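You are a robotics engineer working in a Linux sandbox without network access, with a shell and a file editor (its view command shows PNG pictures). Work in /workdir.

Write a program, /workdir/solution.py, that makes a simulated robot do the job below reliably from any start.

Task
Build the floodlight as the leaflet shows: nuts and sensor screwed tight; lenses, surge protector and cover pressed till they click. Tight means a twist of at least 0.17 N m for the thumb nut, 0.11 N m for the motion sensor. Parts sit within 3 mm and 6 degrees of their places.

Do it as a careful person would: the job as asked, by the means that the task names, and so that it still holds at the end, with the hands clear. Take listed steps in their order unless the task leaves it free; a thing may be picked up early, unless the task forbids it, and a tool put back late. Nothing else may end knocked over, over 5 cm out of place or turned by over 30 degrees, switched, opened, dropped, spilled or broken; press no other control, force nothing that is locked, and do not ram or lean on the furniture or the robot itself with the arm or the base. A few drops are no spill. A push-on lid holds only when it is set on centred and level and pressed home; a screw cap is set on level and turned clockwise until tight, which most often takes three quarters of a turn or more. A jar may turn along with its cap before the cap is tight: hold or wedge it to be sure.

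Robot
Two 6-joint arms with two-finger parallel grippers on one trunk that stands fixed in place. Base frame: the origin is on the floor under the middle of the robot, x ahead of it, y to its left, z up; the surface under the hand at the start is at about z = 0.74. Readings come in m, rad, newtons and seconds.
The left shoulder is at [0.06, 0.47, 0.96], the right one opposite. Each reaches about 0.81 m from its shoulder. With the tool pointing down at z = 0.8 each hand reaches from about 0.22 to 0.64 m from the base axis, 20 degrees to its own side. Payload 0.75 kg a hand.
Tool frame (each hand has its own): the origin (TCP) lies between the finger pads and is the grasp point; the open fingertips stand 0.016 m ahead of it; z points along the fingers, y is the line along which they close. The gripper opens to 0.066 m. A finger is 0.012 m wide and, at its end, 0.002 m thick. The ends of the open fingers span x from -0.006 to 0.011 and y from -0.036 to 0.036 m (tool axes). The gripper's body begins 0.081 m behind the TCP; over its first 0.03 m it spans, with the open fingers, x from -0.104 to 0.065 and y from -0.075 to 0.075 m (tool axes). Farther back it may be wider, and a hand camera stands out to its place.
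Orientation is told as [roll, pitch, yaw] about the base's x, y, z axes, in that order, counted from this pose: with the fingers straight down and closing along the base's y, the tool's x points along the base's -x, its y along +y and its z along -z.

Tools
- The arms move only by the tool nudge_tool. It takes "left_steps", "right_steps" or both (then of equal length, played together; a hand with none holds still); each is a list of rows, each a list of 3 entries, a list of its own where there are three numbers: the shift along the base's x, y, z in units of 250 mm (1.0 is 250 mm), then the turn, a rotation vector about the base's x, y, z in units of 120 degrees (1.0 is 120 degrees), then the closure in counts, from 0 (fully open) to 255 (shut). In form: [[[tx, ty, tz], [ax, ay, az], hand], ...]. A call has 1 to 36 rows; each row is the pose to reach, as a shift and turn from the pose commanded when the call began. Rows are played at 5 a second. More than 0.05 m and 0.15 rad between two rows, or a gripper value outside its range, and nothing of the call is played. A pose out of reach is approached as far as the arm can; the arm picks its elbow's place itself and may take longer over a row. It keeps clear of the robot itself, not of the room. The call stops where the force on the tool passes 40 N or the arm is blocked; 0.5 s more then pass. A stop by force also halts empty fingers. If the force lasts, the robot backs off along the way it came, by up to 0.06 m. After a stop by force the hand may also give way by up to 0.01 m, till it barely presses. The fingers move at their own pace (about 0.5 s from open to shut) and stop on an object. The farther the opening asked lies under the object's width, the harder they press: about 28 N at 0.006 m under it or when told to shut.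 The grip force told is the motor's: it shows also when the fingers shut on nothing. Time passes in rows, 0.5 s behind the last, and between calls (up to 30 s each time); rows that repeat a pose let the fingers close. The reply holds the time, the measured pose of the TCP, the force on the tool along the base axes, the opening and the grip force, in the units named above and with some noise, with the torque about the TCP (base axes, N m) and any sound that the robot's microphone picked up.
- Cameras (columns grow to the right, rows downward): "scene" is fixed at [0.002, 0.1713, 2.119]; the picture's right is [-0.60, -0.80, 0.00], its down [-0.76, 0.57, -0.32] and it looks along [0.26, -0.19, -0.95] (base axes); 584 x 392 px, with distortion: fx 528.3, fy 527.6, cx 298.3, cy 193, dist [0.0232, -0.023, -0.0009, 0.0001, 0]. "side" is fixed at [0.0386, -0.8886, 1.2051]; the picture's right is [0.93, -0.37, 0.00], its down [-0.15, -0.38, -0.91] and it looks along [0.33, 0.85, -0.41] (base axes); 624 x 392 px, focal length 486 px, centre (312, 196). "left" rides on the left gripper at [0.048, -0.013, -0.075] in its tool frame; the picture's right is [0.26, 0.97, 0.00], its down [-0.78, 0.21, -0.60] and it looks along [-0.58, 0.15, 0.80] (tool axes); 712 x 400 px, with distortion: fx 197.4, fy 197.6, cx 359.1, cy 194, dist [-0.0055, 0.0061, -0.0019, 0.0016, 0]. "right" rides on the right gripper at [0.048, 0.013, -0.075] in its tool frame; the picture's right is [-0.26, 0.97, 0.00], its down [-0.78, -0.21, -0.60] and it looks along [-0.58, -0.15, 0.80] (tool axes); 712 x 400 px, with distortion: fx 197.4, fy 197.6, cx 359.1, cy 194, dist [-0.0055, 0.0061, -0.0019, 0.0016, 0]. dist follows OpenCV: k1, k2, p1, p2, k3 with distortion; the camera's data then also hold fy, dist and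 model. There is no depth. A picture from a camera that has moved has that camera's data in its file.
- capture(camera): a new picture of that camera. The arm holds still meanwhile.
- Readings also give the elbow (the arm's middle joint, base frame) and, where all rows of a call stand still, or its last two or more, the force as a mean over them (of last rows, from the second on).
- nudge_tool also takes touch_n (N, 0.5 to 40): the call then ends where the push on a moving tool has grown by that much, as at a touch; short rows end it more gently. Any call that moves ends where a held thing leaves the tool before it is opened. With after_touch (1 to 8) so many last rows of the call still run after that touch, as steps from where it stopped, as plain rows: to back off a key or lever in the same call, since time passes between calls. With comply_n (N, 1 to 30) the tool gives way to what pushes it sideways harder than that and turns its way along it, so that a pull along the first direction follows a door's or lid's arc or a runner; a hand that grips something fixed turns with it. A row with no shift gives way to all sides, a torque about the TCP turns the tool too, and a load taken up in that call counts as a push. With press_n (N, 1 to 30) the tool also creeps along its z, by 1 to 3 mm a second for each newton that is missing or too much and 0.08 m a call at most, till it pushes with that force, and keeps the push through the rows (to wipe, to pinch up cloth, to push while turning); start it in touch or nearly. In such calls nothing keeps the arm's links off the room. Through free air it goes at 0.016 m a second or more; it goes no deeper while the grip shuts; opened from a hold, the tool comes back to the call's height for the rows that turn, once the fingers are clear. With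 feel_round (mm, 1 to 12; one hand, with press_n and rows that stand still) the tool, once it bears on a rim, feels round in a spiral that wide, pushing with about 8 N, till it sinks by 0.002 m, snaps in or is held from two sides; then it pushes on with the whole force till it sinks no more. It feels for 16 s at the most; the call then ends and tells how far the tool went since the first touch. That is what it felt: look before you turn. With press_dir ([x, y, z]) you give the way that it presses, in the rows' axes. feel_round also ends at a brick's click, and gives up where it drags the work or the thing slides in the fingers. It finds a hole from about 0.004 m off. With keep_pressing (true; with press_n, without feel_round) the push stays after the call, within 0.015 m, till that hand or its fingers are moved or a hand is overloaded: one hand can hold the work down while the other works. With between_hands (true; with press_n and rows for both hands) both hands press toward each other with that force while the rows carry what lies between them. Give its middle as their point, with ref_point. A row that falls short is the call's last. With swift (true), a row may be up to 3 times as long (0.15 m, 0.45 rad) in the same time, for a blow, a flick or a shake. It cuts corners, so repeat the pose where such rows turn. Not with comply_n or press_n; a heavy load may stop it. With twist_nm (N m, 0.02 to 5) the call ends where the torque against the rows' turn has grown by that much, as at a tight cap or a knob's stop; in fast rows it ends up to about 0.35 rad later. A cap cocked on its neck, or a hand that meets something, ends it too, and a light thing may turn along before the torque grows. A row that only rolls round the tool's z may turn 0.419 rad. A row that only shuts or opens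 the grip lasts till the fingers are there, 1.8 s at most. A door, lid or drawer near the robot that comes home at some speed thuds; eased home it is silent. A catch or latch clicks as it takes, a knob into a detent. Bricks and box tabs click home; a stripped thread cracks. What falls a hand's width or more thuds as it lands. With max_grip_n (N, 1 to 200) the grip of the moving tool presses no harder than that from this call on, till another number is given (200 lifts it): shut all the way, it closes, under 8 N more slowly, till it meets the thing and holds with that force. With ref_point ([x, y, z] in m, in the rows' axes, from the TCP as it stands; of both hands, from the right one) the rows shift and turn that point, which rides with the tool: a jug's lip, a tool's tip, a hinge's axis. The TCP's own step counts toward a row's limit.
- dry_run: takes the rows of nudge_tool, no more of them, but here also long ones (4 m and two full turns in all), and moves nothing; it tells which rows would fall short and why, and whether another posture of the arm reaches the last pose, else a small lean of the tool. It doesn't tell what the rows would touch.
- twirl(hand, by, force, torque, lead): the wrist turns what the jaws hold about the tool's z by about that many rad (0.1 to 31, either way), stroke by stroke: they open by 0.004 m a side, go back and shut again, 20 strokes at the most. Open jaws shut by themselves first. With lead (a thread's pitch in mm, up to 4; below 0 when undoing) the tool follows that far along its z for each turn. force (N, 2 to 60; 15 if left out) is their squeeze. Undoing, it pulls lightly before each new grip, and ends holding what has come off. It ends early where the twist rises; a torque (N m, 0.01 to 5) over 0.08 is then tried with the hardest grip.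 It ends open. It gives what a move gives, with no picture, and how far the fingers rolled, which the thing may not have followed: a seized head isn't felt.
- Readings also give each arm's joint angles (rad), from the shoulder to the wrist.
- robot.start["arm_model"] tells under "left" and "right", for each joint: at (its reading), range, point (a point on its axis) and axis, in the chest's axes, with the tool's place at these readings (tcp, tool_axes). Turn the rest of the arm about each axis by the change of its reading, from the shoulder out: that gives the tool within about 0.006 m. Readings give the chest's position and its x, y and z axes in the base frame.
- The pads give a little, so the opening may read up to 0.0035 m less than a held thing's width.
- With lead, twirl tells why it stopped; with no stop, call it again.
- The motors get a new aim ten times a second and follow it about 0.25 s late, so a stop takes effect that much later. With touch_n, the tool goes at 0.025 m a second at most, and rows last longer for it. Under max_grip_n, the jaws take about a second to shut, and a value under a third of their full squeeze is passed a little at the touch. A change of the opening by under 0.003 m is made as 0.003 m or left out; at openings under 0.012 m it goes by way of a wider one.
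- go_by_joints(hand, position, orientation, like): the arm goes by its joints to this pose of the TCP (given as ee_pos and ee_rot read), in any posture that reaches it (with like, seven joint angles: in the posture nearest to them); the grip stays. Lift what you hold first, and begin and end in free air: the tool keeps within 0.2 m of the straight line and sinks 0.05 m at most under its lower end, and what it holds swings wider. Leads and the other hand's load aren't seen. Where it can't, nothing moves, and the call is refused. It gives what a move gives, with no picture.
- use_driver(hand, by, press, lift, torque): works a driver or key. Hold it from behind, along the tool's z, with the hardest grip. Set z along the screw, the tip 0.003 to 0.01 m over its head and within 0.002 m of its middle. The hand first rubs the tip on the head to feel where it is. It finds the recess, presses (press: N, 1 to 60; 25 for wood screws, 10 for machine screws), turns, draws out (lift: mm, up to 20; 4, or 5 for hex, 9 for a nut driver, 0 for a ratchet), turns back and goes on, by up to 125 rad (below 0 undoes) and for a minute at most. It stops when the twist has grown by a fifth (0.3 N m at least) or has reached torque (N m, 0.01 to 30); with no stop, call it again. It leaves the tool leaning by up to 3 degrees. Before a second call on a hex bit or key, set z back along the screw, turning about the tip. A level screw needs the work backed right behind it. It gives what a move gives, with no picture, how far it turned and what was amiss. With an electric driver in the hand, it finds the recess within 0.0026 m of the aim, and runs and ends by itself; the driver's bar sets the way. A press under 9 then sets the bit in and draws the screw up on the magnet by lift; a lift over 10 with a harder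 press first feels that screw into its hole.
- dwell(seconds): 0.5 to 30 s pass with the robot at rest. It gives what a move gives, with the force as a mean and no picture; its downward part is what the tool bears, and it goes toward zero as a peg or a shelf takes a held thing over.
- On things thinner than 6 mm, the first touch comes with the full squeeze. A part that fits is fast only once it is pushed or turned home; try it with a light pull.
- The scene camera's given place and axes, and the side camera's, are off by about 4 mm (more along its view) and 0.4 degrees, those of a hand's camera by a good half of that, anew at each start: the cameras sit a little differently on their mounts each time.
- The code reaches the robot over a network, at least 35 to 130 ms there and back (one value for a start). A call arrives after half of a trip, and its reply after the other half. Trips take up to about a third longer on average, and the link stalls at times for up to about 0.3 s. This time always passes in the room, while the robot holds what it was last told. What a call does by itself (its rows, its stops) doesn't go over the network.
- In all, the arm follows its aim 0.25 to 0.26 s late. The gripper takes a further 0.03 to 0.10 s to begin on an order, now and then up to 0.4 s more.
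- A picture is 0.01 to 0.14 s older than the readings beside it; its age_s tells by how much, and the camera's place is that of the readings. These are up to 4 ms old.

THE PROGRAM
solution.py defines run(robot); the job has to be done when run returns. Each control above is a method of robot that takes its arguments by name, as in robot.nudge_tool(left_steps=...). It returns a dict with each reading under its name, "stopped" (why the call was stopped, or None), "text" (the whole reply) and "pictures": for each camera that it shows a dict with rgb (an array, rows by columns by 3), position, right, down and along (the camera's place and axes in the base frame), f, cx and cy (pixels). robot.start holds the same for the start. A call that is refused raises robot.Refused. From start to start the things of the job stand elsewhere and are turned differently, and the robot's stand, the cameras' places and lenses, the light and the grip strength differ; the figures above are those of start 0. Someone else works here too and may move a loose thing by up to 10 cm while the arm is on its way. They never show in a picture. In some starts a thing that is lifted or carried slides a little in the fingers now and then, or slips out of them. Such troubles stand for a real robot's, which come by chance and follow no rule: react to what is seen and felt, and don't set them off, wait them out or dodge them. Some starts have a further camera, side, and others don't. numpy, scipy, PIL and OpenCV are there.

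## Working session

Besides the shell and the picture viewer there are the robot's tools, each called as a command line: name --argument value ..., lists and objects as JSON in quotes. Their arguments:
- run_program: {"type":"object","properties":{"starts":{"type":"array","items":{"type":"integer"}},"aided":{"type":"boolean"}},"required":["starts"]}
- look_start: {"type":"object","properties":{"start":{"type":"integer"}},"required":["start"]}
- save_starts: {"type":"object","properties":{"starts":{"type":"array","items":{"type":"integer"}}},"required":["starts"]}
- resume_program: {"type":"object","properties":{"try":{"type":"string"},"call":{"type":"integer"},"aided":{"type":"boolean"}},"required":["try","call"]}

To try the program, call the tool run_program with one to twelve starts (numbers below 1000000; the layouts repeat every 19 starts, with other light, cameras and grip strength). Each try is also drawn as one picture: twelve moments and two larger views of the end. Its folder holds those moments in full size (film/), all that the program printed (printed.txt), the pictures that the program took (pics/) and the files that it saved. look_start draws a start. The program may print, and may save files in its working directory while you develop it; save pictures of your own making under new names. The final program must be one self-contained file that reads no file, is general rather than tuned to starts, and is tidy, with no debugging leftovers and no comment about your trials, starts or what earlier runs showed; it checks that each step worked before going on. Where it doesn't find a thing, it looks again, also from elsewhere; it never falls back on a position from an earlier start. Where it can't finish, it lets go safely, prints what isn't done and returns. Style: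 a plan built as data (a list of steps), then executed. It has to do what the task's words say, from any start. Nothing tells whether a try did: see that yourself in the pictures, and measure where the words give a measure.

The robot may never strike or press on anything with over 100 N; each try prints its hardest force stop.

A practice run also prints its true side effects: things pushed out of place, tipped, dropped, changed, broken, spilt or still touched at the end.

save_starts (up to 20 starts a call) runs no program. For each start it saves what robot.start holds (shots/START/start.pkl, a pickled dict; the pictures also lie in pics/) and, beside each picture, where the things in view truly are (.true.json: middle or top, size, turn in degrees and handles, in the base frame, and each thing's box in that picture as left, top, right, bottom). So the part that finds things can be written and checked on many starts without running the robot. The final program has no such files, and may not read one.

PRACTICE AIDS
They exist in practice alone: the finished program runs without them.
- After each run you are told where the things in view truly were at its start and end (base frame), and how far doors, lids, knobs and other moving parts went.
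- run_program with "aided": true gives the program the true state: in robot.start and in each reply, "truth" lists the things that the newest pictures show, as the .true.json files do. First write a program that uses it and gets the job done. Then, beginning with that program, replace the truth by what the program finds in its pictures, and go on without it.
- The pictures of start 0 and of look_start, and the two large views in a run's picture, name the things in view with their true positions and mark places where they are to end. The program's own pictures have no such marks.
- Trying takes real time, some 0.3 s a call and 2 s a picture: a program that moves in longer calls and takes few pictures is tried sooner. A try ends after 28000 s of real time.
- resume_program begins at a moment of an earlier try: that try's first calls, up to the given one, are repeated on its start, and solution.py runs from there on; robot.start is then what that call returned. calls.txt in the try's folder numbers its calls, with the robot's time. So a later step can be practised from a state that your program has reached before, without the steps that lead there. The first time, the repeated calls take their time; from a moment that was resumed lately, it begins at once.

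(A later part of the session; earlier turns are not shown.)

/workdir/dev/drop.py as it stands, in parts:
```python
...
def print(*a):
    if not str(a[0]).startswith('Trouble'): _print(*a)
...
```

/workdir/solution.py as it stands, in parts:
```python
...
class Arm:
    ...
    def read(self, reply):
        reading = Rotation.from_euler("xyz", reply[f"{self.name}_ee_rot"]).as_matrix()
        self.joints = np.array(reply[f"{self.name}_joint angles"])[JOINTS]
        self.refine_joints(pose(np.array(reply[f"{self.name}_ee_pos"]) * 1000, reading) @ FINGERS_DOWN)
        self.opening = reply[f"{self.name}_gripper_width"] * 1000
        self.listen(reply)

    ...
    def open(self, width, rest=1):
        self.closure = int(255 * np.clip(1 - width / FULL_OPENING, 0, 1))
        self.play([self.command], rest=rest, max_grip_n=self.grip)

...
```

```bash
cd /workdir && sed -n 1000,1340p solution.py
```

```text
        self.known = []         # the same, as of the look before
        self.mistakes = []      # the parts that weren't where they seemed to be
        self.done = []          # the steps that have worked
        self.assembly = list(BODY_SHAPE)

    def missing(self):
        """The kinds of the parts that are neither built in nor found."""
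        kinds = [step.kind for step in PLAN if step not in self.done]
        for thing in self.loose:
            kinds.remove(thing.kind)
        return kinds

    def seat(self, step):
        return self.body.pose @ level(*step.seat)

    def built(self):
        return [Thing(step.kind, self.seat(step)) for step in self.done]

    def build_in(self, step, shape):
        self.assembly += [solid.moved(*step.seat) for solid in shape]
        self.done.append(step)

    def obstacles(self, thing):
        return [other for other in (self.body, self.rack, *self.built(), *self.loose) if other not in (thing, None)]

    def scene(self):
        rack = [(RACK_SHAPE, self.rack.pose)] if self.rack else []
        return [(MAT_SHAPE, self.mat.pose), (self.assembly, self.body.pose), *rack]

    def heights(self, thing, points):
        """How high all but that thing reaches under or over these points."""
        scene = self.scene() + [(other.kind.looks[0], other.pose) for other in self.loose if other is not thing]
        eye = points.reshape(-1, 3).mean(0) + 1e5 * UP
        rays = unit(points - eye).reshape(-1, 3)
        return np.maximum(eye[2] + rays[:, 2] * cast(scene, eye, rays)[0], TABLE).reshape(points.shape[:-1])

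    def bears(self, thing, frame):
        """Whether a part at that pose would neither float nor be sunk into the table."""
        points = carry(frame, thing.kind.skin)
        return (points[:, 2] - self.heights(thing, points)).min() < 9 and points[:, 2].min() > TABLE - 9

    def lift(self, thing, tool, opening):
        """How far a hand at a part has to be raised to clear what lies under it; its body needs a margin."""
        points = hand_points(tool, opening)
        margins = np.maximum(np.linalg.norm(points - tool[..., None, :3, 3], axis=-1) - 40, 0) / 5
        return (self.heights(thing, points) + margins - points[..., 2]).max(-1)

    def find_fixtures(self, chart):
        """Finds the leaflet and the body at first, and the body again if it has been moved."""
        foot = None if self.leaflet else chart.leaflet()
        if foot is not None:
            self.leaflet = Thing(LEAFLET, foot)
        doubt = spread(4, 4, 0.1, 0.01, 0.01, 3)
        fit = self.body and chart.view.fit(self.assembly, self.body.pose, doubt / 9)
        if not fit or fit.score < 0.45:
            chart.blank([(LEAFLET_SHAPE, self.leaflet.pose)] if self.leaflet else [])
            kind = replace(BODY, looks=[self.assembly]) if self.body else MAT
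            if self.body:
                chart.blank_mat()
            fit = chart.view.fit(kind.looks[0], chart.match(kind)[1], doubt)
        if fit.score > 0.45 and not (self.body and near(fit.pose, self.body.pose, 3, 1.5 * DEG)):
            self.body = Thing(BODY, level(*fit.pose[:2, 3], TABLE, heading(fit.pose)))
            self.mat = self.mat or Thing(MAT, self.body.pose)

    def find_parts(self, chart, least_score, most_mismatch, earlier=None):
        """Adds the missing parts that show on the open table, or wherever an earlier chart differs."""
        if not (self.body and self.missing()):
            return
        if earlier:
            chart.blank_unchanged(earlier)
        else:
            chart.blank([(self.assembly, self.body.pose)])
            chart.blank_mat()
        chart.blank([(thing.kind.looks[0], thing.pose) for thing in (self.leaflet, *self.loose) if thing])
        things = self.large_parts(chart, least_score)
        racked = [thing.pose for thing in things if thing.kind.rest]
        if racked and not self.rack:
            self.rack = Thing(RACK, level(*np.mean(racked, 0)[:2, 3], TABLE, heading(racked[0])))
        spots = [spot for spot in chart.spots() if earlier or not self.rack or self.rack.distance(spot[0]) > 4]
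        things += self.small_parts(spots, most_mismatch)
        self.loose += [Thing(thing.kind, self.resting(thing, chart.view.pose[:3, 3])) for thing in things]

    def large_parts(self, chart, least_score):
        things = []
        for kind in sorted((kind for kind in self.missing() if not kind.traits), key=lambda kind: -kind.size[1]):
            score, frame = chart.match(kind)
            if Thing(kind, frame).among(self.mistakes) > 2:
                chart.blank([(kind.looks[0], frame)])
                score, frame = chart.match(kind)
            if score > least_score:
                things.append(Thing(kind, frame))
                chart.blank([(kind.looks[0], frame)])
        return things

    def small_parts(self, spots, most_mismatch):
        """Shares out the spots among the missing parts. A spot stays what it was, unless that proved a mistake."""
        def cost(kind, point, traits):
            thing = Thing(kind, pose(point))
            mismatch = 0 if thing.among(self.known) else kind.mismatch(traits)
            return min(1, mismatch / most_mismatch + 0.34 * thing.among(self.mistakes))

        kinds = [kind for kind in self.missing() if kind.traits]
        costs = np.reshape([cost(kind, *spot) for kind in kinds for spot in spots], (len(kinds), len(spots)))
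        return [Thing(kinds[row], level(*spots[column][0][:2], TABLE))
                for row, column in zip(*linear_sum_assignment(costs)) if costs[row, column] < 1]

    def resting(self, thing, eye):
        """The pose, along the line of sight, in which a part rests on what lies under it."""
        frame, sight = thing.pose, eye - thing.pose[:3, 3]
        share, slope = (0.4, 0) if thing.kind.traits else (0.9, 0.35)
        offsets = share * thing.kind.underside(4) @ frame[:3, :3].T
        for _ in range(2):
            x, y, _ = thing.pose[:3, 3] + sight * (frame[2, 3] - thing.pose[2, 3]) / sight[2]
            z, along_x, along_y = linprog([1, 0, 0], -np.c_[np.ones(len(offsets)), offsets[:, :2]],
                                          -self.heights(thing, offsets + (x, y, TABLE)),
                                          bounds=[(TABLE, None), (-slope, slope), (-slope, slope)]).x
            frame = pose((x, y, z), (along_y, -along_x, 0)) @ level(0, 0, 0, heading(thing.pose))
        return frame

    def leaflet_distance(self, points):
        """How far these points keep off the leaflet, which leans back."""
        x, y, z = np.moveaxis(carry(inverse(self.leaflet.pose if self.leaflet else level(2000, 0, 0)), points), -1, 0)
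        return np.maximum(0.45 * z - 0.89 * x, np.abs(y) - LEAFLET.size[1] / 2)

    def free_spots(self, thing, arms, count, margin=40):
        """So many clear places for a part that these arms are likely to reach, the best first."""
        kind = thing.kind
        yaws = (0,) if kind.turns == ROUND else np.arange(4) * np.pi / 2 / kind.turns
        spots = [level(x, y, TABLE, yaw) for x in range(240, 560, 12) for y in range(-420, 421, 12) for yaw in yaws]
        points = np.array([carry(spot, kind.underside(25)) for spot in spots])
        room = np.min([other.distance(points) for other in self.obstacles(thing)]
                      + [4 * self.mat.distance(points), self.leaflet_distance(points), points[..., 0] - 190], (0, 2))
        far = np.max([np.linalg.norm(points.mean(1)[:, :2] - arm.pivots[1, :2], axis=1) for arm in arms], 0)
        costs = np.maximum([far - 560, 4 * (margin - room), 235 + margin - points[..., 0].mean(1)], 0).sum(0)
        chosen = []
        for index in np.argsort(costs + np.abs(far - 430) / 10):
            if room[index] > 14 and len(chosen) < count and not any(near(spots[index], at, 30, 0.3) for at in chosen):
                chosen.append(spots[index])
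        return chosen


# ------------------------------------------------------------------------------------------ grasps

LEANS = np.array([0, 4, -4, 8, -8, 12, -12, 16, -16, 22, -22, 30, -30]) * DEG
EASY_REACH = 570.0
GRASP_COST = 14
TUMBLED = 25 * DEG


def grasp(kind, lean):
    """The tool's pose in the frame of the part that it holds."""
    tool = level(0, 0, 0, np.pi / 2) @ pose(turn=(0, lean, 0)) @ FINGERS_DOWN @ pose((0, 0, 4 - FINGER_REACH))
    return raised(tool, kind.tips - carry(tool, [(-2, 0, FINGER_REACH), (9, 0, FINGER_REACH)])[:, 2].min())


def makeshift_grasps(kind):
    """Grasps that only serve to move a part: off the middle of a thin one, from all round for any other."""
    if kind.rest:
        return [pose((0, shift, 0)) @ grasp(kind, lean) for shift in (-60, -30, 30, 60) for lean in LEANS[:9]]
    bulk, sides = kind.looks[0][0], np.array([0] if kind.turns > 2 else [0, 10, -10, 90, -90]) * DEG
    tips = pose((-3.5, 0, (bulk.high - bulk.low) / 4 - FINGER_REACH))
    return [pose((bulk.high + bulk.low) / 2 * UP, (0, side, 0)) @ level(0, 0, 0, np.pi / 2) @ pose(turn=(0, lean, 0))
            @ tips for side in sides for lean in np.arange(7.5, 360, 15) * DEG]


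@dataclass
class Approach:
    """A way for a hand to be at a part."""
    cost: float
    arm: Arm
    hold: np.ndarray    # the tool's pose in the part's frame
    frame: np.ndarray   # the part's pose, turned to suit the hand


class Planner:
    """Chooses the arm and the grasp."""

    def __init__(self, table, arms):
        self.table, self.arms = table, arms
        self.variety = 0.0      # how much chance may add to a cost, so that a failed way isn't simply repeated
        self.random = np.random.default_rng(0)

    def costs(self, arm, thing, frame, tools, opening):
        """How awkward each of these poses of the tool is for a part at that pose."""
        foot = np.array([*thing.kind.middle(frame)[:2], thing.kind.span(frame)[0]])
        upright = arm.within_reach(raised(pose(foot) @ FINGERS_DOWN, 30))
        as_read = arm.forward(arm.solve(upright))[0] @ inverse(upright)
        points, stretch = hand_points(tools, opening), np.linalg.norm(arm.stretch(tools), axis=1)
        room = np.min([other.distance(points) for other in self.table.obstacles(thing) if other.distance(foot) > 3]
                      + [self.table.leaflet_distance(points) / 2 - 4], (0, 2))
        lift = np.maximum(self.table.lift(thing, tools, opening), 0)
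        blind = (tools @ arm.mount)[:, 0, 3] - PLATFORM_EDGE < max(8, 60 - 2 * (foot[0] - PLATFORM_EDGE))
        gap = np.minimum(platform_distance(points) + 3, platform_distance(carry(as_read, points)))
        costs = (slant(tools @ FINGERS_DOWN) / (5 * DEG) + arm.roll(tools) ** 2 + 30 * blind
                 + np.maximum(10 - room, 0) ** 2 / 5 + lift ** 2 / 2 + 20 * np.maximum(8 - gap, 0)
                 + 2 * (stretch / WRIST_REACH) ** 6 + np.maximum(stretch - EASY_REACH, 0) / 3
                 + self.variety * self.random.random(len(tools)))
        return np.where((gap > -2) & (lift < 13), costs, np.inf)

    def approaches(self, arm, thing, frame, holds, gap=6):
        """For each hold, the best way for that arm to be at a part with its fingers that far off it."""
        frames = thing.kind.twins(frame)
        tools = frames @ np.array(holds)[:, None]
        usable, costs = arm.reaches(tools), np.full(tools.shape[:2], np.inf)
        if usable.any():
            costs[usable] = self.costs(arm, thing, frame, tools[usable], thing.kind.size[0] + 2 * gap)
        return [Approach(row.min(), arm, hold, frames[row.argmin()]) for hold, row in zip(holds, costs)]

    def route(self, thing, step, stops, makeshifts):
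        """The cheapest way to the seat, with a new grasp at any of the stops.

        Gives its cost, the two approaches of its first leg, and whether that is also its last.
        """
        holds = [grasp(thing.kind, lean) for lean in LEANS] + makeshifts
        places = [thing.pose, self.table.seat(step), *stops]
        ways = [[way for arm in self.arms
                 for way in self.approaches(arm, thing, place, holds, 3 if place is places[1] else 6)]
                for place in places]
        costs = np.array([[way.cost for way in row] for row in ways])
        plain = np.tile(np.arange(len(holds)) < len(LEANS), len(self.arms))
        costs[:, ~plain] += 2
        costs[1, ~plain] = np.inf
        costs[1] *= 3 if step.turns else 1
        costs[1, plain] += np.tile(60 * (np.abs(LEANS) > step.lean), len(self.arms))
        legs = (costs[:, None] + costs).min(2) + GRASP_COST
        totals, next_places = shortest_path(legs, indices=1, return_predecessors=True)
        place = max(next_places[0], 1)
        best = (costs[0] + costs[place]).argmin()
        return totals[0], ways[0][best], ways[place][best], place == 1

    def leg(self, thing, step, free):
        """The approaches for a part's next move, and whether it ends at the seat or on the table."""
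        kind, (cost, *leg) = thing.kind, self.route(thing, step, [], [])
        if free and cost > 2 * GRASP_COST:
            tumbled = slant(thing.pose) > TUMBLED and not kind.rest
            stops = self.table.free_spots(thing, self.arms, 10)
            if tumbled:
                stops = stops[:4] + [spot for arm in self.arms for spot in self.table.free_spots(thing, [arm], 4, 90)]
                stops = [stance for spot in stops for stance in kind.stances(spot, (0, 90, 180), 4)]
            cost, *leg = self.route(thing, step, stops, makeshift_grasps(kind) if tumbled or kind.turns == 2 else [])
        if cost > 300:
            self.table.mistakes.append(thing)
            raise Trouble(f"no hand can take the {kind.name} to its seat")
        return leg

    def refuge(self, thing, origin):
        """A pose on the table at which a part that was taken like that can be left, else where it came from."""
        ways = [way for spot in self.table.free_spots(thing, [origin.arm], 10)
                for way in self.approaches(origin.arm, thing, spot, [origin.hold]) if way.cost < 100]
        return min(ways, key=lambda way: way.cost + apart(way.frame, thing.pose) / 100, default=origin).frame


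# --------------------------------------------------------------------------------------------- job

OVER_PARTS, OVER_BODY = TABLE + 45, TABLE + 74
FINGERTIPS = (0, 0, 12)
OUTLOOKS = [(300, 380, -160), (300, 130, -160), (280, 120, 0), (400, 150, 0), (440, 400, 0), (280, 400, 0)]
PROBES = [(0, 0), (0, 0), (1, 0), (0, 1), (-1, 0), (0, -1)]
PUSHES = (12, 18, 24)
ATTEMPTS = 16


class Job:
    """The skills that build the floodlight."""

    def __init__(self, robot):
        self.robot = robot
        self.arms = [Arm(robot, "left"), Arm(robot, "right")]
        self.table = Table()
        self.planner = Planner(self.table, self.arms)
        self.arm = None         # the arm that is over the table
        self.held = None        # the part in its fingers, with its pose in the tool's frame
        self.step = None        # the step at hand
        self.before = None      # the fixed camera's view as that began
        self.origin = None      # how the hand has taken the part
        self.approach = None    # how it is to be at the seat, in the body's frame
        self.seat = None        # the seat's pose as last seen, turned to suit the hand
        self.arrived = False    # whether the part may have been left at its seat
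        self.placed = False     # whether what guides it may have hold of it
        self.turned = 0.0       # how far it is screwed on
        self.upset = set()      # the kinds of which a part may have tumbled

    # looking about

    def use(self, arm):
        """Only one arm is over the table at a time."""
        if self.arm not in (arm, None):
            self.park(self.arm)
        self.arm = arm

    def park(self, arm):
        side = np.sign(arm.pivots[1, 1])
        arm.travel(level(300, 600 * side, TABLE + 270, 0.4 * side) @ FINGERS_DOWN, TABLE + 170)
        arm.anchor()

    def overview(self):
        self.use(None)
        view = View(self.robot.capture(camera="scene")["pictures"]["scene"])
        self.table.find_fixtures(Chart(view))
        return view

    def close_ups(self):
        """The table, piece by piece, as the hands see it."""
        for arm in self.arms:
            self.use(arm)
            side, arm.closure = np.sign(arm.pivots[1, 1]), 0
            for x, y, yaw in OUTLOOKS:
                outlook = level(x, y * side, TABLE + 190, yaw * side * DEG)
                arm.travel(outlook @ FINGERS_DOWN, TABLE + 170)
                yield Chart(arm.look(), carry(outlook, (60, 0, 0))[:2], (170, 200))

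    def survey(self, kind):
        """Finds the loose parts, less and less strictly; gives one of that kind, a stray one first."""
        table, view = self.table, self.overview()
        table.known, table.loose = table.loose, []
        table.find_parts(Chart(view), 0.76, 2)
        plain = list(table.loose)
        if not (self.before and table.missing()):
            self.before = view
        elif self.arrived and kind in table.missing():
            table.loose.append(Thing(kind, table.seat(self.step)))
        else:
            table.find_parts(Chart(view), 0.4, 40, Chart(self.before))
        table.find_parts(Chart(view), 0.7, 7)
        strict, lax = itertools.tee(itertools.chain(map(Chart, [view]), self.close_ups()))
        charts = itertools.chain(zip(strict, itertools.repeat(5)), zip(lax, itertools.repeat(15)))
        while not any(thing.kind is kind for thing in table.loose):
            chart, most_mismatch = next(charts, (None, 0))
            if chart is None:
                table.loose = []
                raise Trouble(f"no {kind.name} is found")
            if not table.body:
                table.find_fixtures(chart)
            table.find_parts(chart, 0.65, most_mismatch)
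        return min((thing for thing in table.loose if thing.kind is kind),
                   key=lambda thing: (thing in plain, thing.pose[1, 3]))

    def sight_body(self, view, parts=(), extra=()):
        """Fits the body, which these parts may hide and which may have slid."""
        frame = self.table.body.pose
        doubt = self.arm.doubt(view, frame)
```

```bash
cd /workdir && sed -n 1340,1680p solution.py; awk 'length>120' solution.py
```

```text
        doubt = self.arm.doubt(view, frame)
        guesses = [(frame, doubt + spread(way, way, 1, 0.3, 0.3, way / 3)) for way in (1.5, 6, 14)]
        return view.find([[*self.table.assembly, *extra]], guesses, [(MAT_SHAPE, self.table.mat.pose), *parts])

    def sight_seat(self, view, part):
        """Sees where the seat is now, with the step's part at about that pose."""
        fit = self.sight_body(view, [(self.step.kind.looks[0], part)])
        if fit.score < 0.42:
            raise Trouble("the body isn't seen")
        seat = fit.pose @ self.approach.frame
        self.seat = raised(seat, (TABLE + self.step.seat[2] - seat[2, 3]) / 2)
        self.table.body.pose = level(*fit.pose[:2, 3], TABLE, heading(fit.pose))

    def sight_part(self, view):
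        """Sees how the part sits in the fingers; it may have slid or swivelled between them."""
        kind, part, lever = self.held.kind, self.part(), np.eye(6)
        lever[1, 3] = kind.tips + 4
        firm = kind.doubt(0.4, 1.5, 1, 2.5 if kind.turns < ROUND else 0.3, 0.4, 0.5)
        slid = lever @ kind.doubt(0.4, 3.5, 3, 6, 0.5, 0.5) @ lever.T
        fit = view.find(kind.looks, [(part, firm), (part, slid)], self.table.scene())
        self.held.pose = inverse(self.arm.tool) @ fit.pose
        if fit.score < 0.45 or (kind.turns == ROUND and not near(fit.pose, part, 5, 5 * DEG)):
            raise Trouble(f"the {kind.name} sits askew in the fingers")

    def sight(self):
        view = self.arm.look()
        self.sight_seat(view, self.part())
        self.placed = False
        self.sight_part(view)

    def sight_stance(self, view, kind, first, frame):
        """Tries a part in all stances; the less likely one is, the more evidence it needs."""
        if first.score > 0.5:
            frame = raised(first.pose, kind.span(frame)[0] - kind.span(first.pose)[0])
        rated, ways = [(1.1 * first.evidence, first)], 8 if kind.turns == ROUND else 4
        trials = [((35,), 10, 0.87)] if kind.rest else [((0,), 2, 0.95), ((180, 90), 2, 0.87), ((45, 135), 14, 0.76)]
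        trials = [(stance, doubt, odds) for tilts, doubt, odds in trials for stance in kind.stances(frame, tilts, ways)]
        for (stance, doubt, odds), shape in itertools.product([(frame, 1, 1.0), *trials], kind.looks):
            axes = np.kron(np.eye(2), stance[:3, :3])
            fit = view.fit(shape, stance, axes.T @ spread(6, 6, 3, doubt, doubt, 15) @ axes, self.table.scene())
            rated.append((odds * fit.evidence * (fit.score > 0.6), fit))
        return max(rated, key=lambda pair: pair[0])[1]

    def sight_loose(self, view, thing, guesses, upset=False):
        """Fits a loose part, which must not be taken for one that is built in, or for one of another size."""
        kind, table, expected = thing.kind, self.table, guesses[0][0]
        fit = view.find(kind.looks, guesses, table.scene())
        if upset:
            fit = self.sight_stance(view, kind, fit, expected)
        other = (any(built.kind is kind and apart(fit.pose, built.pose) < 7 for built in table.built())
                 or (kind.traits and not table.bears(thing, fit.pose)))
        if fit.score < 0.5 or other:
            table.mistakes += [thing] * (3 if fit.score < 0.25 else 1)
            self.arrived = False
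            raise Trouble(f"the {kind.name} isn't where it was seen")
        twins = kind.twins(kind.levelled(fit.pose))
        return replace(fit, pose=twins[(twins * expected)[:, :3, :3].sum((1, 2)).argmax()])

    def calibrate(self, arm):
        """Looks at the body in several postures."""
        self.use(arm)
        side, frame, seen = np.sign(arm.pivots[1, 1]), self.table.body.pose, 0
        for x, y, z, yaw, lean in ((-70, 60, 150, -30, 0), (-20, 60, 95, -100, 0), (20, 50, 90, -165, 0),
                                   (-50, 70, 85, -50, -28), (-60, 20, 85, 25, 0)):
            goal = level(x, y * side, z, yaw * side * DEG) @ pose(turn=(0, lean * DEG, 0)) @ FINGERS_DOWN
            arm.move(pose(frame[:3, 3]) @ goal, rest=2)
            view = arm.look()
            fit = self.sight_body(view, extra=MAT_SHAPE)
            if fit.score > 0.55:
                arm.calibrate(view, fit, frame)
                seen += 1
        if seen < 3:
            raise Trouble(f"the {arm.name} hand doesn't see the body")

    # handling

    def part(self):
        return self.arm.tool @ self.held.pose

    def holding(self, frame):
        """The tool's pose that has the part at that pose, and the part's place in the tool's frame."""
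        return frame @ inverse(self.held.pose), self.held.pose[:3, 3]

    def check_grip(self):
        width, _, height = self.held.kind.size
        least, most = (width - 4, width + 3) if abs(self.held.pose[1, 2]) < 0.7 else (0.6 * height, height + 3)
        if not least < self.arm.opening < most:
            kind, self.held = self.held.kind, None
            raise Trouble(f"the {kind.name} isn't in the fingers")

    def visit(self, thing, approach, upset):
        """Takes the open hand over a part and fits it from there, and the body too if that is near."""
        arm, kind, frame = approach.arm, thing.kind, approach.frame
        length, turn = kind.size[1], 20 if kind.traits else 6
        self.use(arm)
        arm.closure = 0
        arm.travel(raised(frame @ approach.hold @ pose((length / 8, 0, 0)), 50 + length / 4),
                   max(OVER_BODY + 25, kind.span(frame)[1] + 40))
        view = arm.look()
        if self.table.body.distance(frame[:3, 3]) < 30:
            with contextlib.suppress(Trouble):
                self.sight_seat(view, frame)
        flat = level(*frame[:3, 3], heading(frame)) if slant(frame) < TUMBLED else frame
        exact, askew = kind.doubt(9, 9, 1 + length / 70, 0.3, 0.3, turn), kind.doubt(10, 10, 6, 7, 7, turn)
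        guesses = [(flat, exact), (frame, askew)][::-1 if 5 * DEG < slant(frame) < TUMBLED else 1]
        return self.sight_loose(view, thing, [*guesses, (flat, 2 * askew)], upset)

    def surround(self, goal, aside, upright):
        """Brings the open fingers to rest round a part."""
        for _ in range(3):
            self.arm.settle(goal, FINGERTIPS, aside, upright)
            self.arm.bear(0)
            if self.arm.within(goal, FINGERTIPS, aside + 1, upright + 0.5):
                return
        raise Trouble(f"the fingers don't get round the {self.step.kind.name}")

    def pick(self, thing, fit, hold):
        """Takes a part that has been fitted from above; fingertips that have little room feel their way down."""
        arm, kind, opening = self.arm, thing.kind, thing.kind.size[0] + 13
        arm.closure = int(255 * (1 - opening / FULL_OPENING))
        top = kind.middle(fit.pose)[2] + np.abs(fit.pose[2, :3]) @ kind.size / 2
        arm.move(raised(fit.pose @ hold, top + 13 - carry(fit.pose @ hold, FINGERTIPS)[2]), step=25, rest=1)
        doubt = 2 * fit.covariance + kind.doubt(1.5, 1.5, 1, 0.1, 0.1, 1)
        frame = self.sight_loose(arm.look(), thing, [(fit.pose, doubt)]).pose
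        lift = self.table.lift(thing, frame @ hold, opening)
        goal = raised(frame @ hold, lift + 3.5 if lift > -2 else 0)
        arm.move(raised(goal, 4), step=7)
        self.surround(goal, 0.9, 1.8)
        if lift > -2:
            arm.lower(frame @ hold, FINGERTIPS)
            arm.bear(0)
        arm.squeeze(FIRM_GRIP)
        self.table.loose.remove(thing)
        self.held = Thing(kind, inverse(hold))
        self.held.pose[::2, 3] = carry(inverse(arm.tool), frame[:3, 3])[::2]
        self.check_grip()
        overhang = PLATFORM_EDGE - carry(frame, kind.skin)[:, 0].min()
        if overhang > 0:
            arm.move(level(overhang + 8, 0, 3) @ arm.tool, step=7)

    def bring(self, frame):
        """Carries the part gently, and no higher than the things on its way call for."""
        goal, way = self.holding(frame)[0], []
        for tool in self.arm.way(goal, 21):
            points = np.vstack([hand_points(tool, self.arm.opening), carry(tool @ self.held.pose, self.held.kind.skin)])
            clear = self.table.body.distance(points * (1, 1, 0) + TABLE * UP) > 27
            way.append(raised(tool, (np.where(clear, OVER_PARTS, OVER_BODY) - points[:, 2]).max()))
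        self.arm.move(*way, goal, step=23, rest=1)
        self.check_grip()

    def release(self):
        self.held = None
        self.arm.bear(0)
        self.arm.open(self.arm.opening + 8, rest=2)
        self.arm.move(raised(self.arm.tool, 45), step=12, rest=1)

    def put_down(self, frame):
        self.bring(raised(frame, 14))
        self.arm.lower(*self.holding(raised(frame, -5)))
        thing = Thing(self.held.kind, pose((*self.part()[:2, 3], frame[2, 3]), frame[:3, :3]))
        self.table.loose.append(thing)
        self.release()
        return thing

    def fetch(self, step):
        """Takes up a part in a grasp that suits its seat, by way of the table if one grasp won't do.

        A part that only has to be laid, and already lies on its seat, is left there.
        """
        thing = self.survey(step.kind)
        for _ in range(14):
            free = not self.turned or apart(thing.pose, self.table.seat(step)) > 15
            start, end, last = self.planner.leg(thing, step, free)
            self.approach, self.seat = replace(end, frame=inverse(self.table.body.pose) @ end.frame), end.frame
            fit = self.visit(thing, start, free and step.kind in self.upset)
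            thing.pose = fit.pose
            if not near(fit.pose, start.frame, 12, 10 * DEG):
                continue
            at_seat = last and apart(fit.pose, self.seat) < 8
            if at_seat and step.fastening == "lay":
                with contextlib.suppress(Trouble):
                    return self.inspect(step)
            self.arm.clicked, self.origin, self.arrived, self.placed = False, start, at_seat, at_seat
            self.pick(thing, fit, start.hold)
            if last:
                return
            thing = self.put_down(end.frame)
        raise Trouble(f"the {step.kind.name} doesn't get to a place from where it can be built in")

    # fastening

    def hover(self, height):
        """Has the part that far over its seat, and looks at both."""
        self.arm.move(self.holding(raised(self.seat, height))[0], step=7, rest=1)
        self.sight()

    def insert(self, step):
        """Sets the part into its guide; where it only rests on the rim, it is lifted and aimed anew."""
        arm, depth = self.arm, step.entry - step.seat[2]
        self.bring(raised(self.seat, depth + 24))
        self.arrived = True
        self.sight()
        self.hover(depth + 12)
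        for x, y in PROBES:
            aim = level(x, y, 0) @ self.seat
            arm.settle(*self.holding(raised(aim, depth + 6)), 0.6, 3.5)
            self.placed = True
            arm.steer(*self.holding(raised(aim, depth)), step=9, force=1)
            if arm.lower(*self.holding(aim)) < step.left:
                self.turned = 0.0
                return
            self.hover(depth + 12)
        raise Trouble(f"the {step.kind.name} doesn't go in")

    def lay(self, step):
        self.release()
        self.inspect(step)

    def press(self, step):
        """Pushes harder and harder till the part clicks."""
        for force in PUSHES:
            if not self.arm.clicked:
                with contextlib.suppress(Trouble):
                    self.arm.bear(force)
        if self.arm.clicked:
            self.persist(self.release)
        else:
            self.hover(step.entry - step.seat[2] + 12)
        if not self.arm.clicked:
            raise Trouble(f"the {step.kind.name} hasn't clicked home")
        self.table.build_in(step, step.kind.looks[0])

    def regrip(self, kind):
        """Lets go of a part on its thread, winds the wrist back and takes it again."""
        def over_seat(height):
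            hold = raised(grasp(kind, 0), height)
            return level(*self.seat[:3, 3], heading(arm.tool @ inverse(hold))) @ hold

        arm = self.arm
        arm.open(kind.size[0] + 16)
        self.surround(over_seat(5.5), 2.5, 3.5)
        arm.spin(ROLL_RANGE - arm.roll(arm.tool))
        self.sight_seat(arm.look(), raised(self.seat, 3))
        self.surround(over_seat(1), 0.9, 2.5)
        arm.open(0)
        self.check_grip()

    def screw(self, step):
        """Spins the part down in a light grip, then tightens it bit by bit in a firm one."""
        arm, torques, free = self.arm, [0.0], step.turns * 2 * np.pi - 1
        arm.bear(0)
        while np.mean(torques[-3:]) < step.torque + 0.09 and sum(t > step.torque for t in torques[-12:]) < 9:
            if self.turned > 2 * free:
                self.turned = 0.0
                raise Trouble(f"the {step.kind.name} doesn't get tight")
            if arm.roll(arm.tool) < 0.1 - ROLL_RANGE:
                self.regrip(step.kind)
            loose = self.turned < free - 0.2
            arm.squeeze(LIGHT_GRIP if loose else FIRM_GRIP)
            angle = free - self.turned if loose else 0.06 if torques[-1] > 0.07 else 0.2
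            angle = min(angle, arm.roll(arm.tool) + ROLL_RANGE)
            self.turned += angle
            torque = arm.spin(-angle)
            torques.append(0 if loose else torque - 0.06)
        arm.spin(0.03)
        self.lay(step)

    def inspect(self, step):
        """Counts the step as done if the part is seen to sit on its seat."""
        view, kind = self.arm.look(), step.kind
        self.sight_seat(view, self.seat)
        seat, tilt = self.seat @ level(0, 0, 0, -heading(self.approach.frame)), 3 if kind.turns < ROUND else 0.3
        guesses = [(seat, kind.doubt(0.7, 0.7, 0.5, 0.2, 0.2, 0.5)), (seat, kind.doubt(1, 1, 2, tilt, tilt, 1))]
        fit = view.find(kind.looks, guesses, self.table.scene(), convincing=0.9)
        if fit.score < 0.55 or kind.gap(fit.pose, seat) > 3.3:
            raise Trouble(f"the {kind.name} doesn't sit right")
        self.table.build_in(step, fit.shape)

    # the whole

    def attempt(self, step):
        """Does a step, or what is left of it."""
        self.fetch(step)
        if self.held and not (self.placed and self.turned):
            self.insert(step)
        if self.held:
            getattr(self, step.fastening)(step)

    def let_go(self):
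        """Leaves the hand empty and clear; a part that can't be carried off is let down where it is."""
        if self.held and self.arm.opening > 5:
            if self.placed:
                with contextlib.suppress(Trouble):
                    self.arm.lower(*self.holding(raised(self.part(), TABLE - self.held.kind.span(self.part())[0])))
            else:
                self.placed = True
                self.put_down(self.planner.refuge(Thing(self.held.kind, self.part()), self.origin))
        if self.arm and (self.held or self.arm.tool[2, 3] < OVER_BODY + 25):
            self.release()

    def persist(self, action, *arguments):
        """Tries an action till it works; gives whether it has."""
        for failures in range(ATTEMPTS):
            self.planner.variety = min(2 * failures, 8)
            try:
                if failures:
                    self.let_go()
                action(*arguments)
                return True
            except (Trouble, ValueError, self.robot.Refused) as trouble:
                print(f"Trouble: {trouble}")
                self.upset.add(self.step and self.step.kind)
        return False

    def prepare(self):
        for arm in self.arms:
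            arm.anchor()
            self.park(arm)
        self.survey(PLAN[0].kind)
        for arm in self.arms[::-1]:
            self.calibrate(arm)

    def carry_out(self, step):
        self.step, self.before, self.arrived, self.turned = step, None, False, 0.0
        return self.persist(self.attempt, step)

    def finish(self):
        self.let_go()
        self.use(None)


def run(robot):
    job = Job(robot)
    if job.persist(job.prepare):
        for step in PLAN:
            if not job.carry_out(step):
                break
    job.persist(job.finish)
    left = [step.kind.name for step in PLAN if step not in job.table.done]
    print("Not done: " + ", ".join(left) if left else "The floodlight is built.")
```

View /workdir/start0/pics/000_side.png

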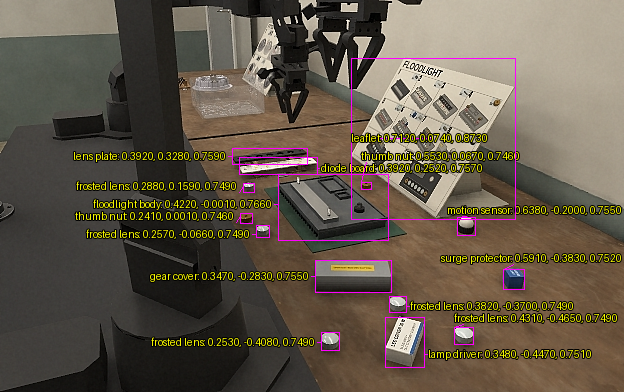

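```bash
cd /workdir && ls v | head -50; ls runs | head -8; ls runs/002*/pics | head -30; ls shots | wc -l
```

```text
a.png
b.png
ba1.pkl
ba2.pkl
err1.pkl
hyp0.pkl
hyp1.pkl
nuts.pkl
t0.txt
t1.txt
visits028.pkl
visits029.pkl
visits030.pkl
002_start0
003_start0
004_start0
005_start0
008_start0
009_start0
010_start0
011_start0
000_left.json
000_left.png
000_right.json
000_right.png
000_scene.json
000_scene.png
000_side.json
000_side.png
003_left.json
003_left.png
006_left.json
006_left.png
008_left.json
008_left.png
010_left.json
010_left.png
012_left.json
012_left.png
015_left.json
015_left.png
017_left.json
017_left.png
019_left.json
019_left.png
021_left.json
021_left.png
024_left.json
024_left.png
027_left.json
027_left.png
59
```

```bash
cd /workdir && python3 -c "
import cv2,glob,numpy as np
fs=sorted(glob.glob('runs/002_start0/pics/*_left.png'))+sorted(glob.glob('runs/002_start0/pics/*_right.png'))
print(len(fs))
ims=[]
for f in fs[:20]:
    im=cv2.resize(cv2.rotate(cv2.imread(f),cv2.ROTATE_180),(356,200)); cv2.putText(im,f.split('/')[-1],(4,14),0,0.5,(0,255,255),1); ims.append(im)
while len(ims)%4: ims.append(ims[0]*0)
cv2.imwrite('v/a.png',np.vstack([np.hstack(ims[i:i+4]) for i in range(0,len(ims),4)]))
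"
```

```text
28
```

View /workdir/v/a.png

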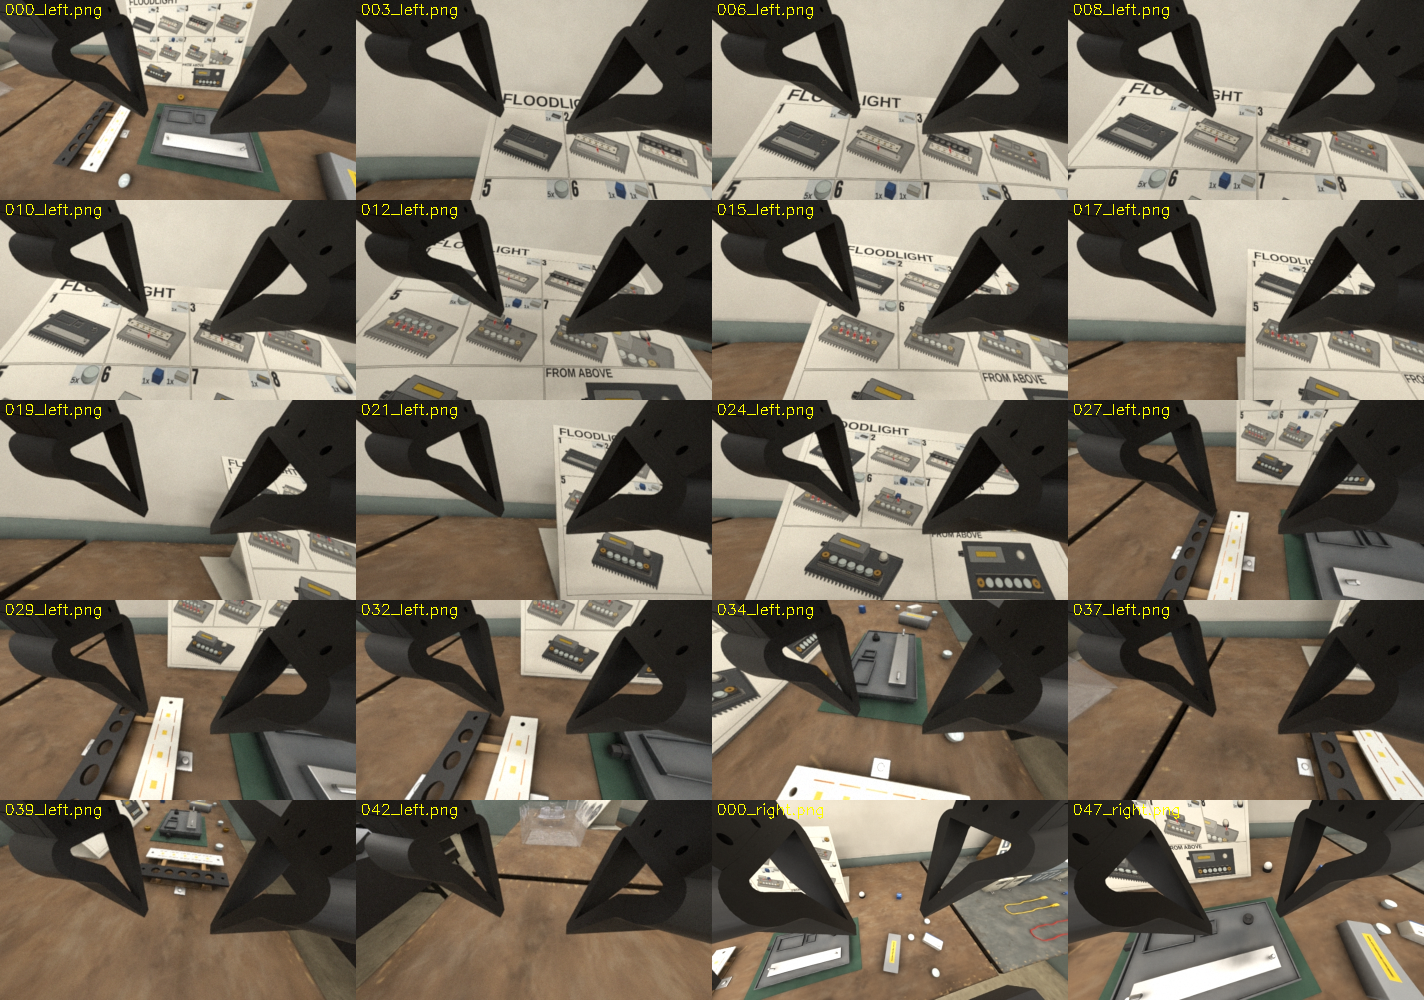

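```bash
cd /workdir && python3 -c "
import cv2,glob,numpy as np
def g(n,x0,y0,x1,y1,s):
    im=cv2.rotate(cv2.imread(f'runs/002_start0/pics/{n}.png'),cv2.ROTATE_180)[y0:y1,x0:x1]
    return cv2.resize(im,None,fx=s,fy=s,interpolation=cv2.INTER_CUBIC)
a=g('012_left',160,170,610,340,3)
b=g('024_left',180,230,630,400,3)
c=g('010_left',160,310,610,400,3)
cv2.imwrite('v/a.png',np.vstack([a,b,c]))
"
```

```text
(no output)
```

View /workdir/v/a.png

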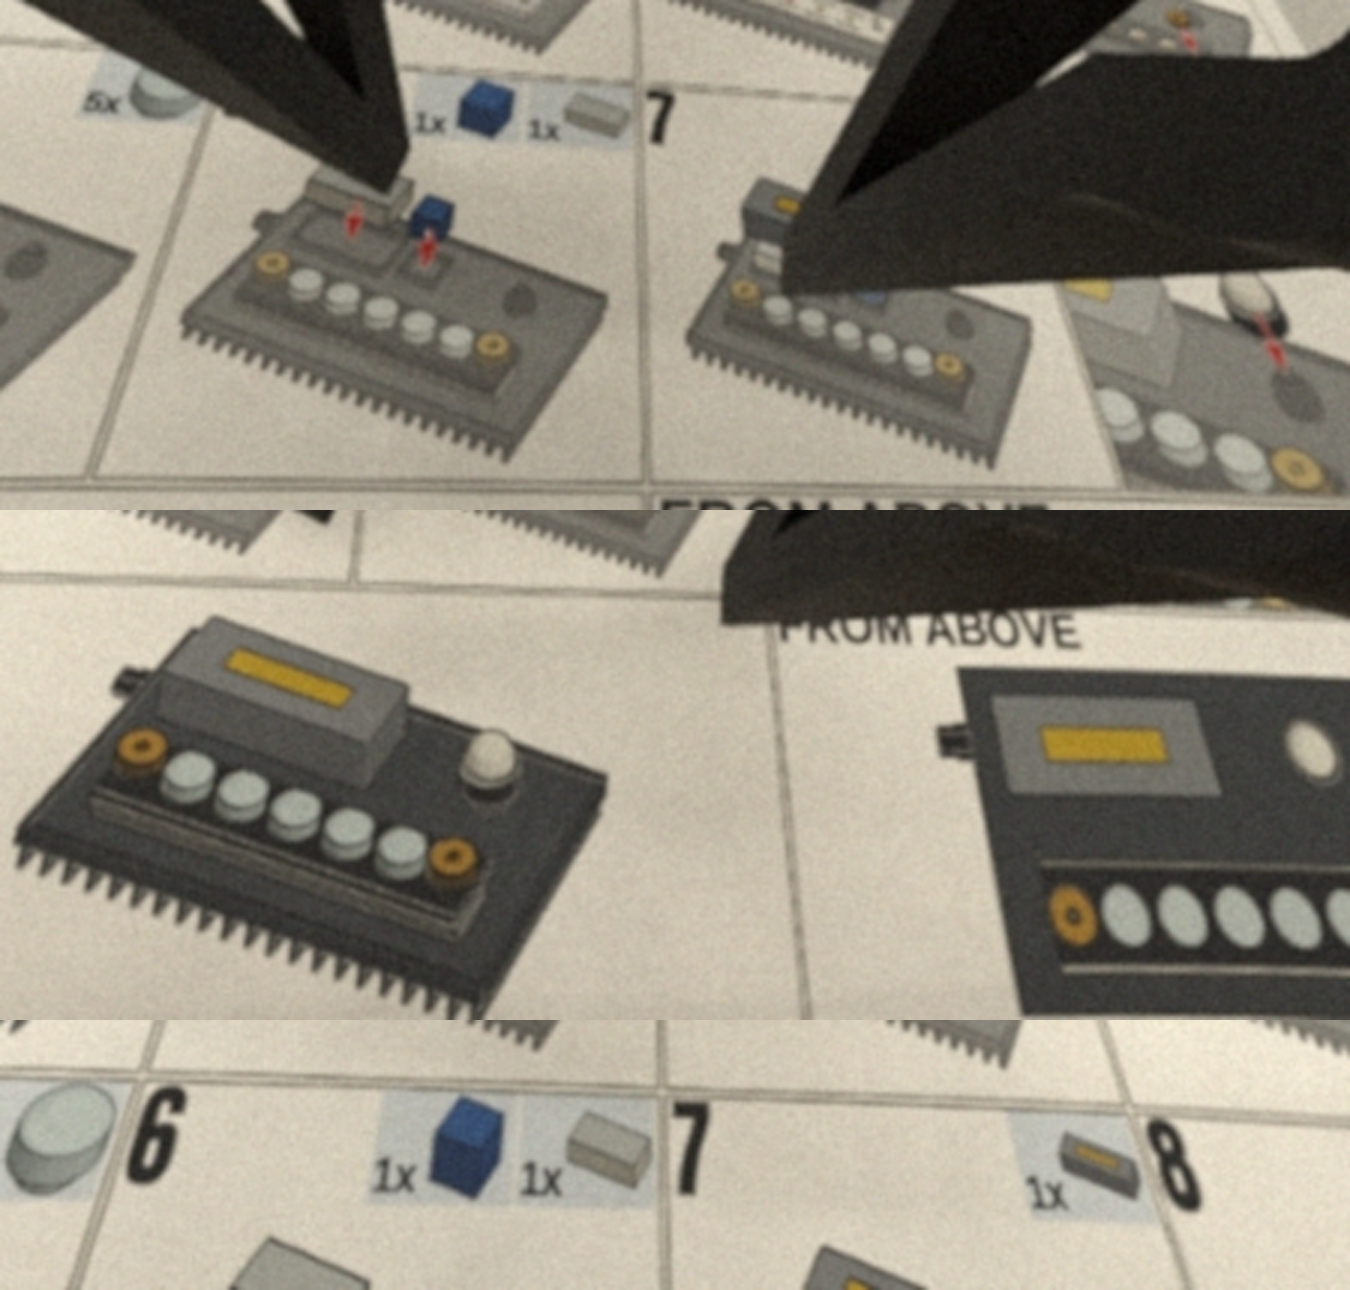

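```bash
cd /workdir && python3 - <<'E'
import ast,re,collections
s=open('solution.py').read(); t=ast.parse(s)
words=collections.Counter(re.findall(r'[A-Za-z_]\w*',s))
defs=set()
for n in ast.walk(t):
    if isinstance(n,(ast.FunctionDef,ast.ClassDef)): defs.add(n.name)
    if isinstance(n,ast.Name) and isinstance(n.ctx,ast.Store): defs.add(n.id)
    if isinstance(n,ast.alias): defs.add((n.asname or n.name))
    if isinstance(n,ast.Attribute) and isinstance(n.ctx,ast.Store): defs.add(n.attr)
print([d for d in defs if words[d]<2])
for f in ast.walk(t):
    if isinstance(f,ast.FunctionDef):
        st={n.id for n in ast.walk(f) if isinstance(n,ast.Name) and isinstance(n.ctx,ast.Store)}|{a.arg for a in f.args.args}
        ld={n.id for n in ast.walk(f) if isinstance(n,ast.Name) and isinstance(n.ctx,ast.Load)}
        if st-ld-{'_','self'}: print(f.name,st-ld-{'_','self'})
print([w for w in ('truth','open(','pickle','time.') if w in s])
E
grep -n "open(" solution.py
```

```text
['run']
cast {'up'}
curves {'eye', 'step'}
['open(', 'time.']
748:    def open(self, width, rest=1):
756:            self.open(0, rest=2)
1493:        self.arm.open(self.arm.opening + 8, rest=2)
1579:        arm.open(kind.size[0] + 16)
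1584:        arm.open(0)
```

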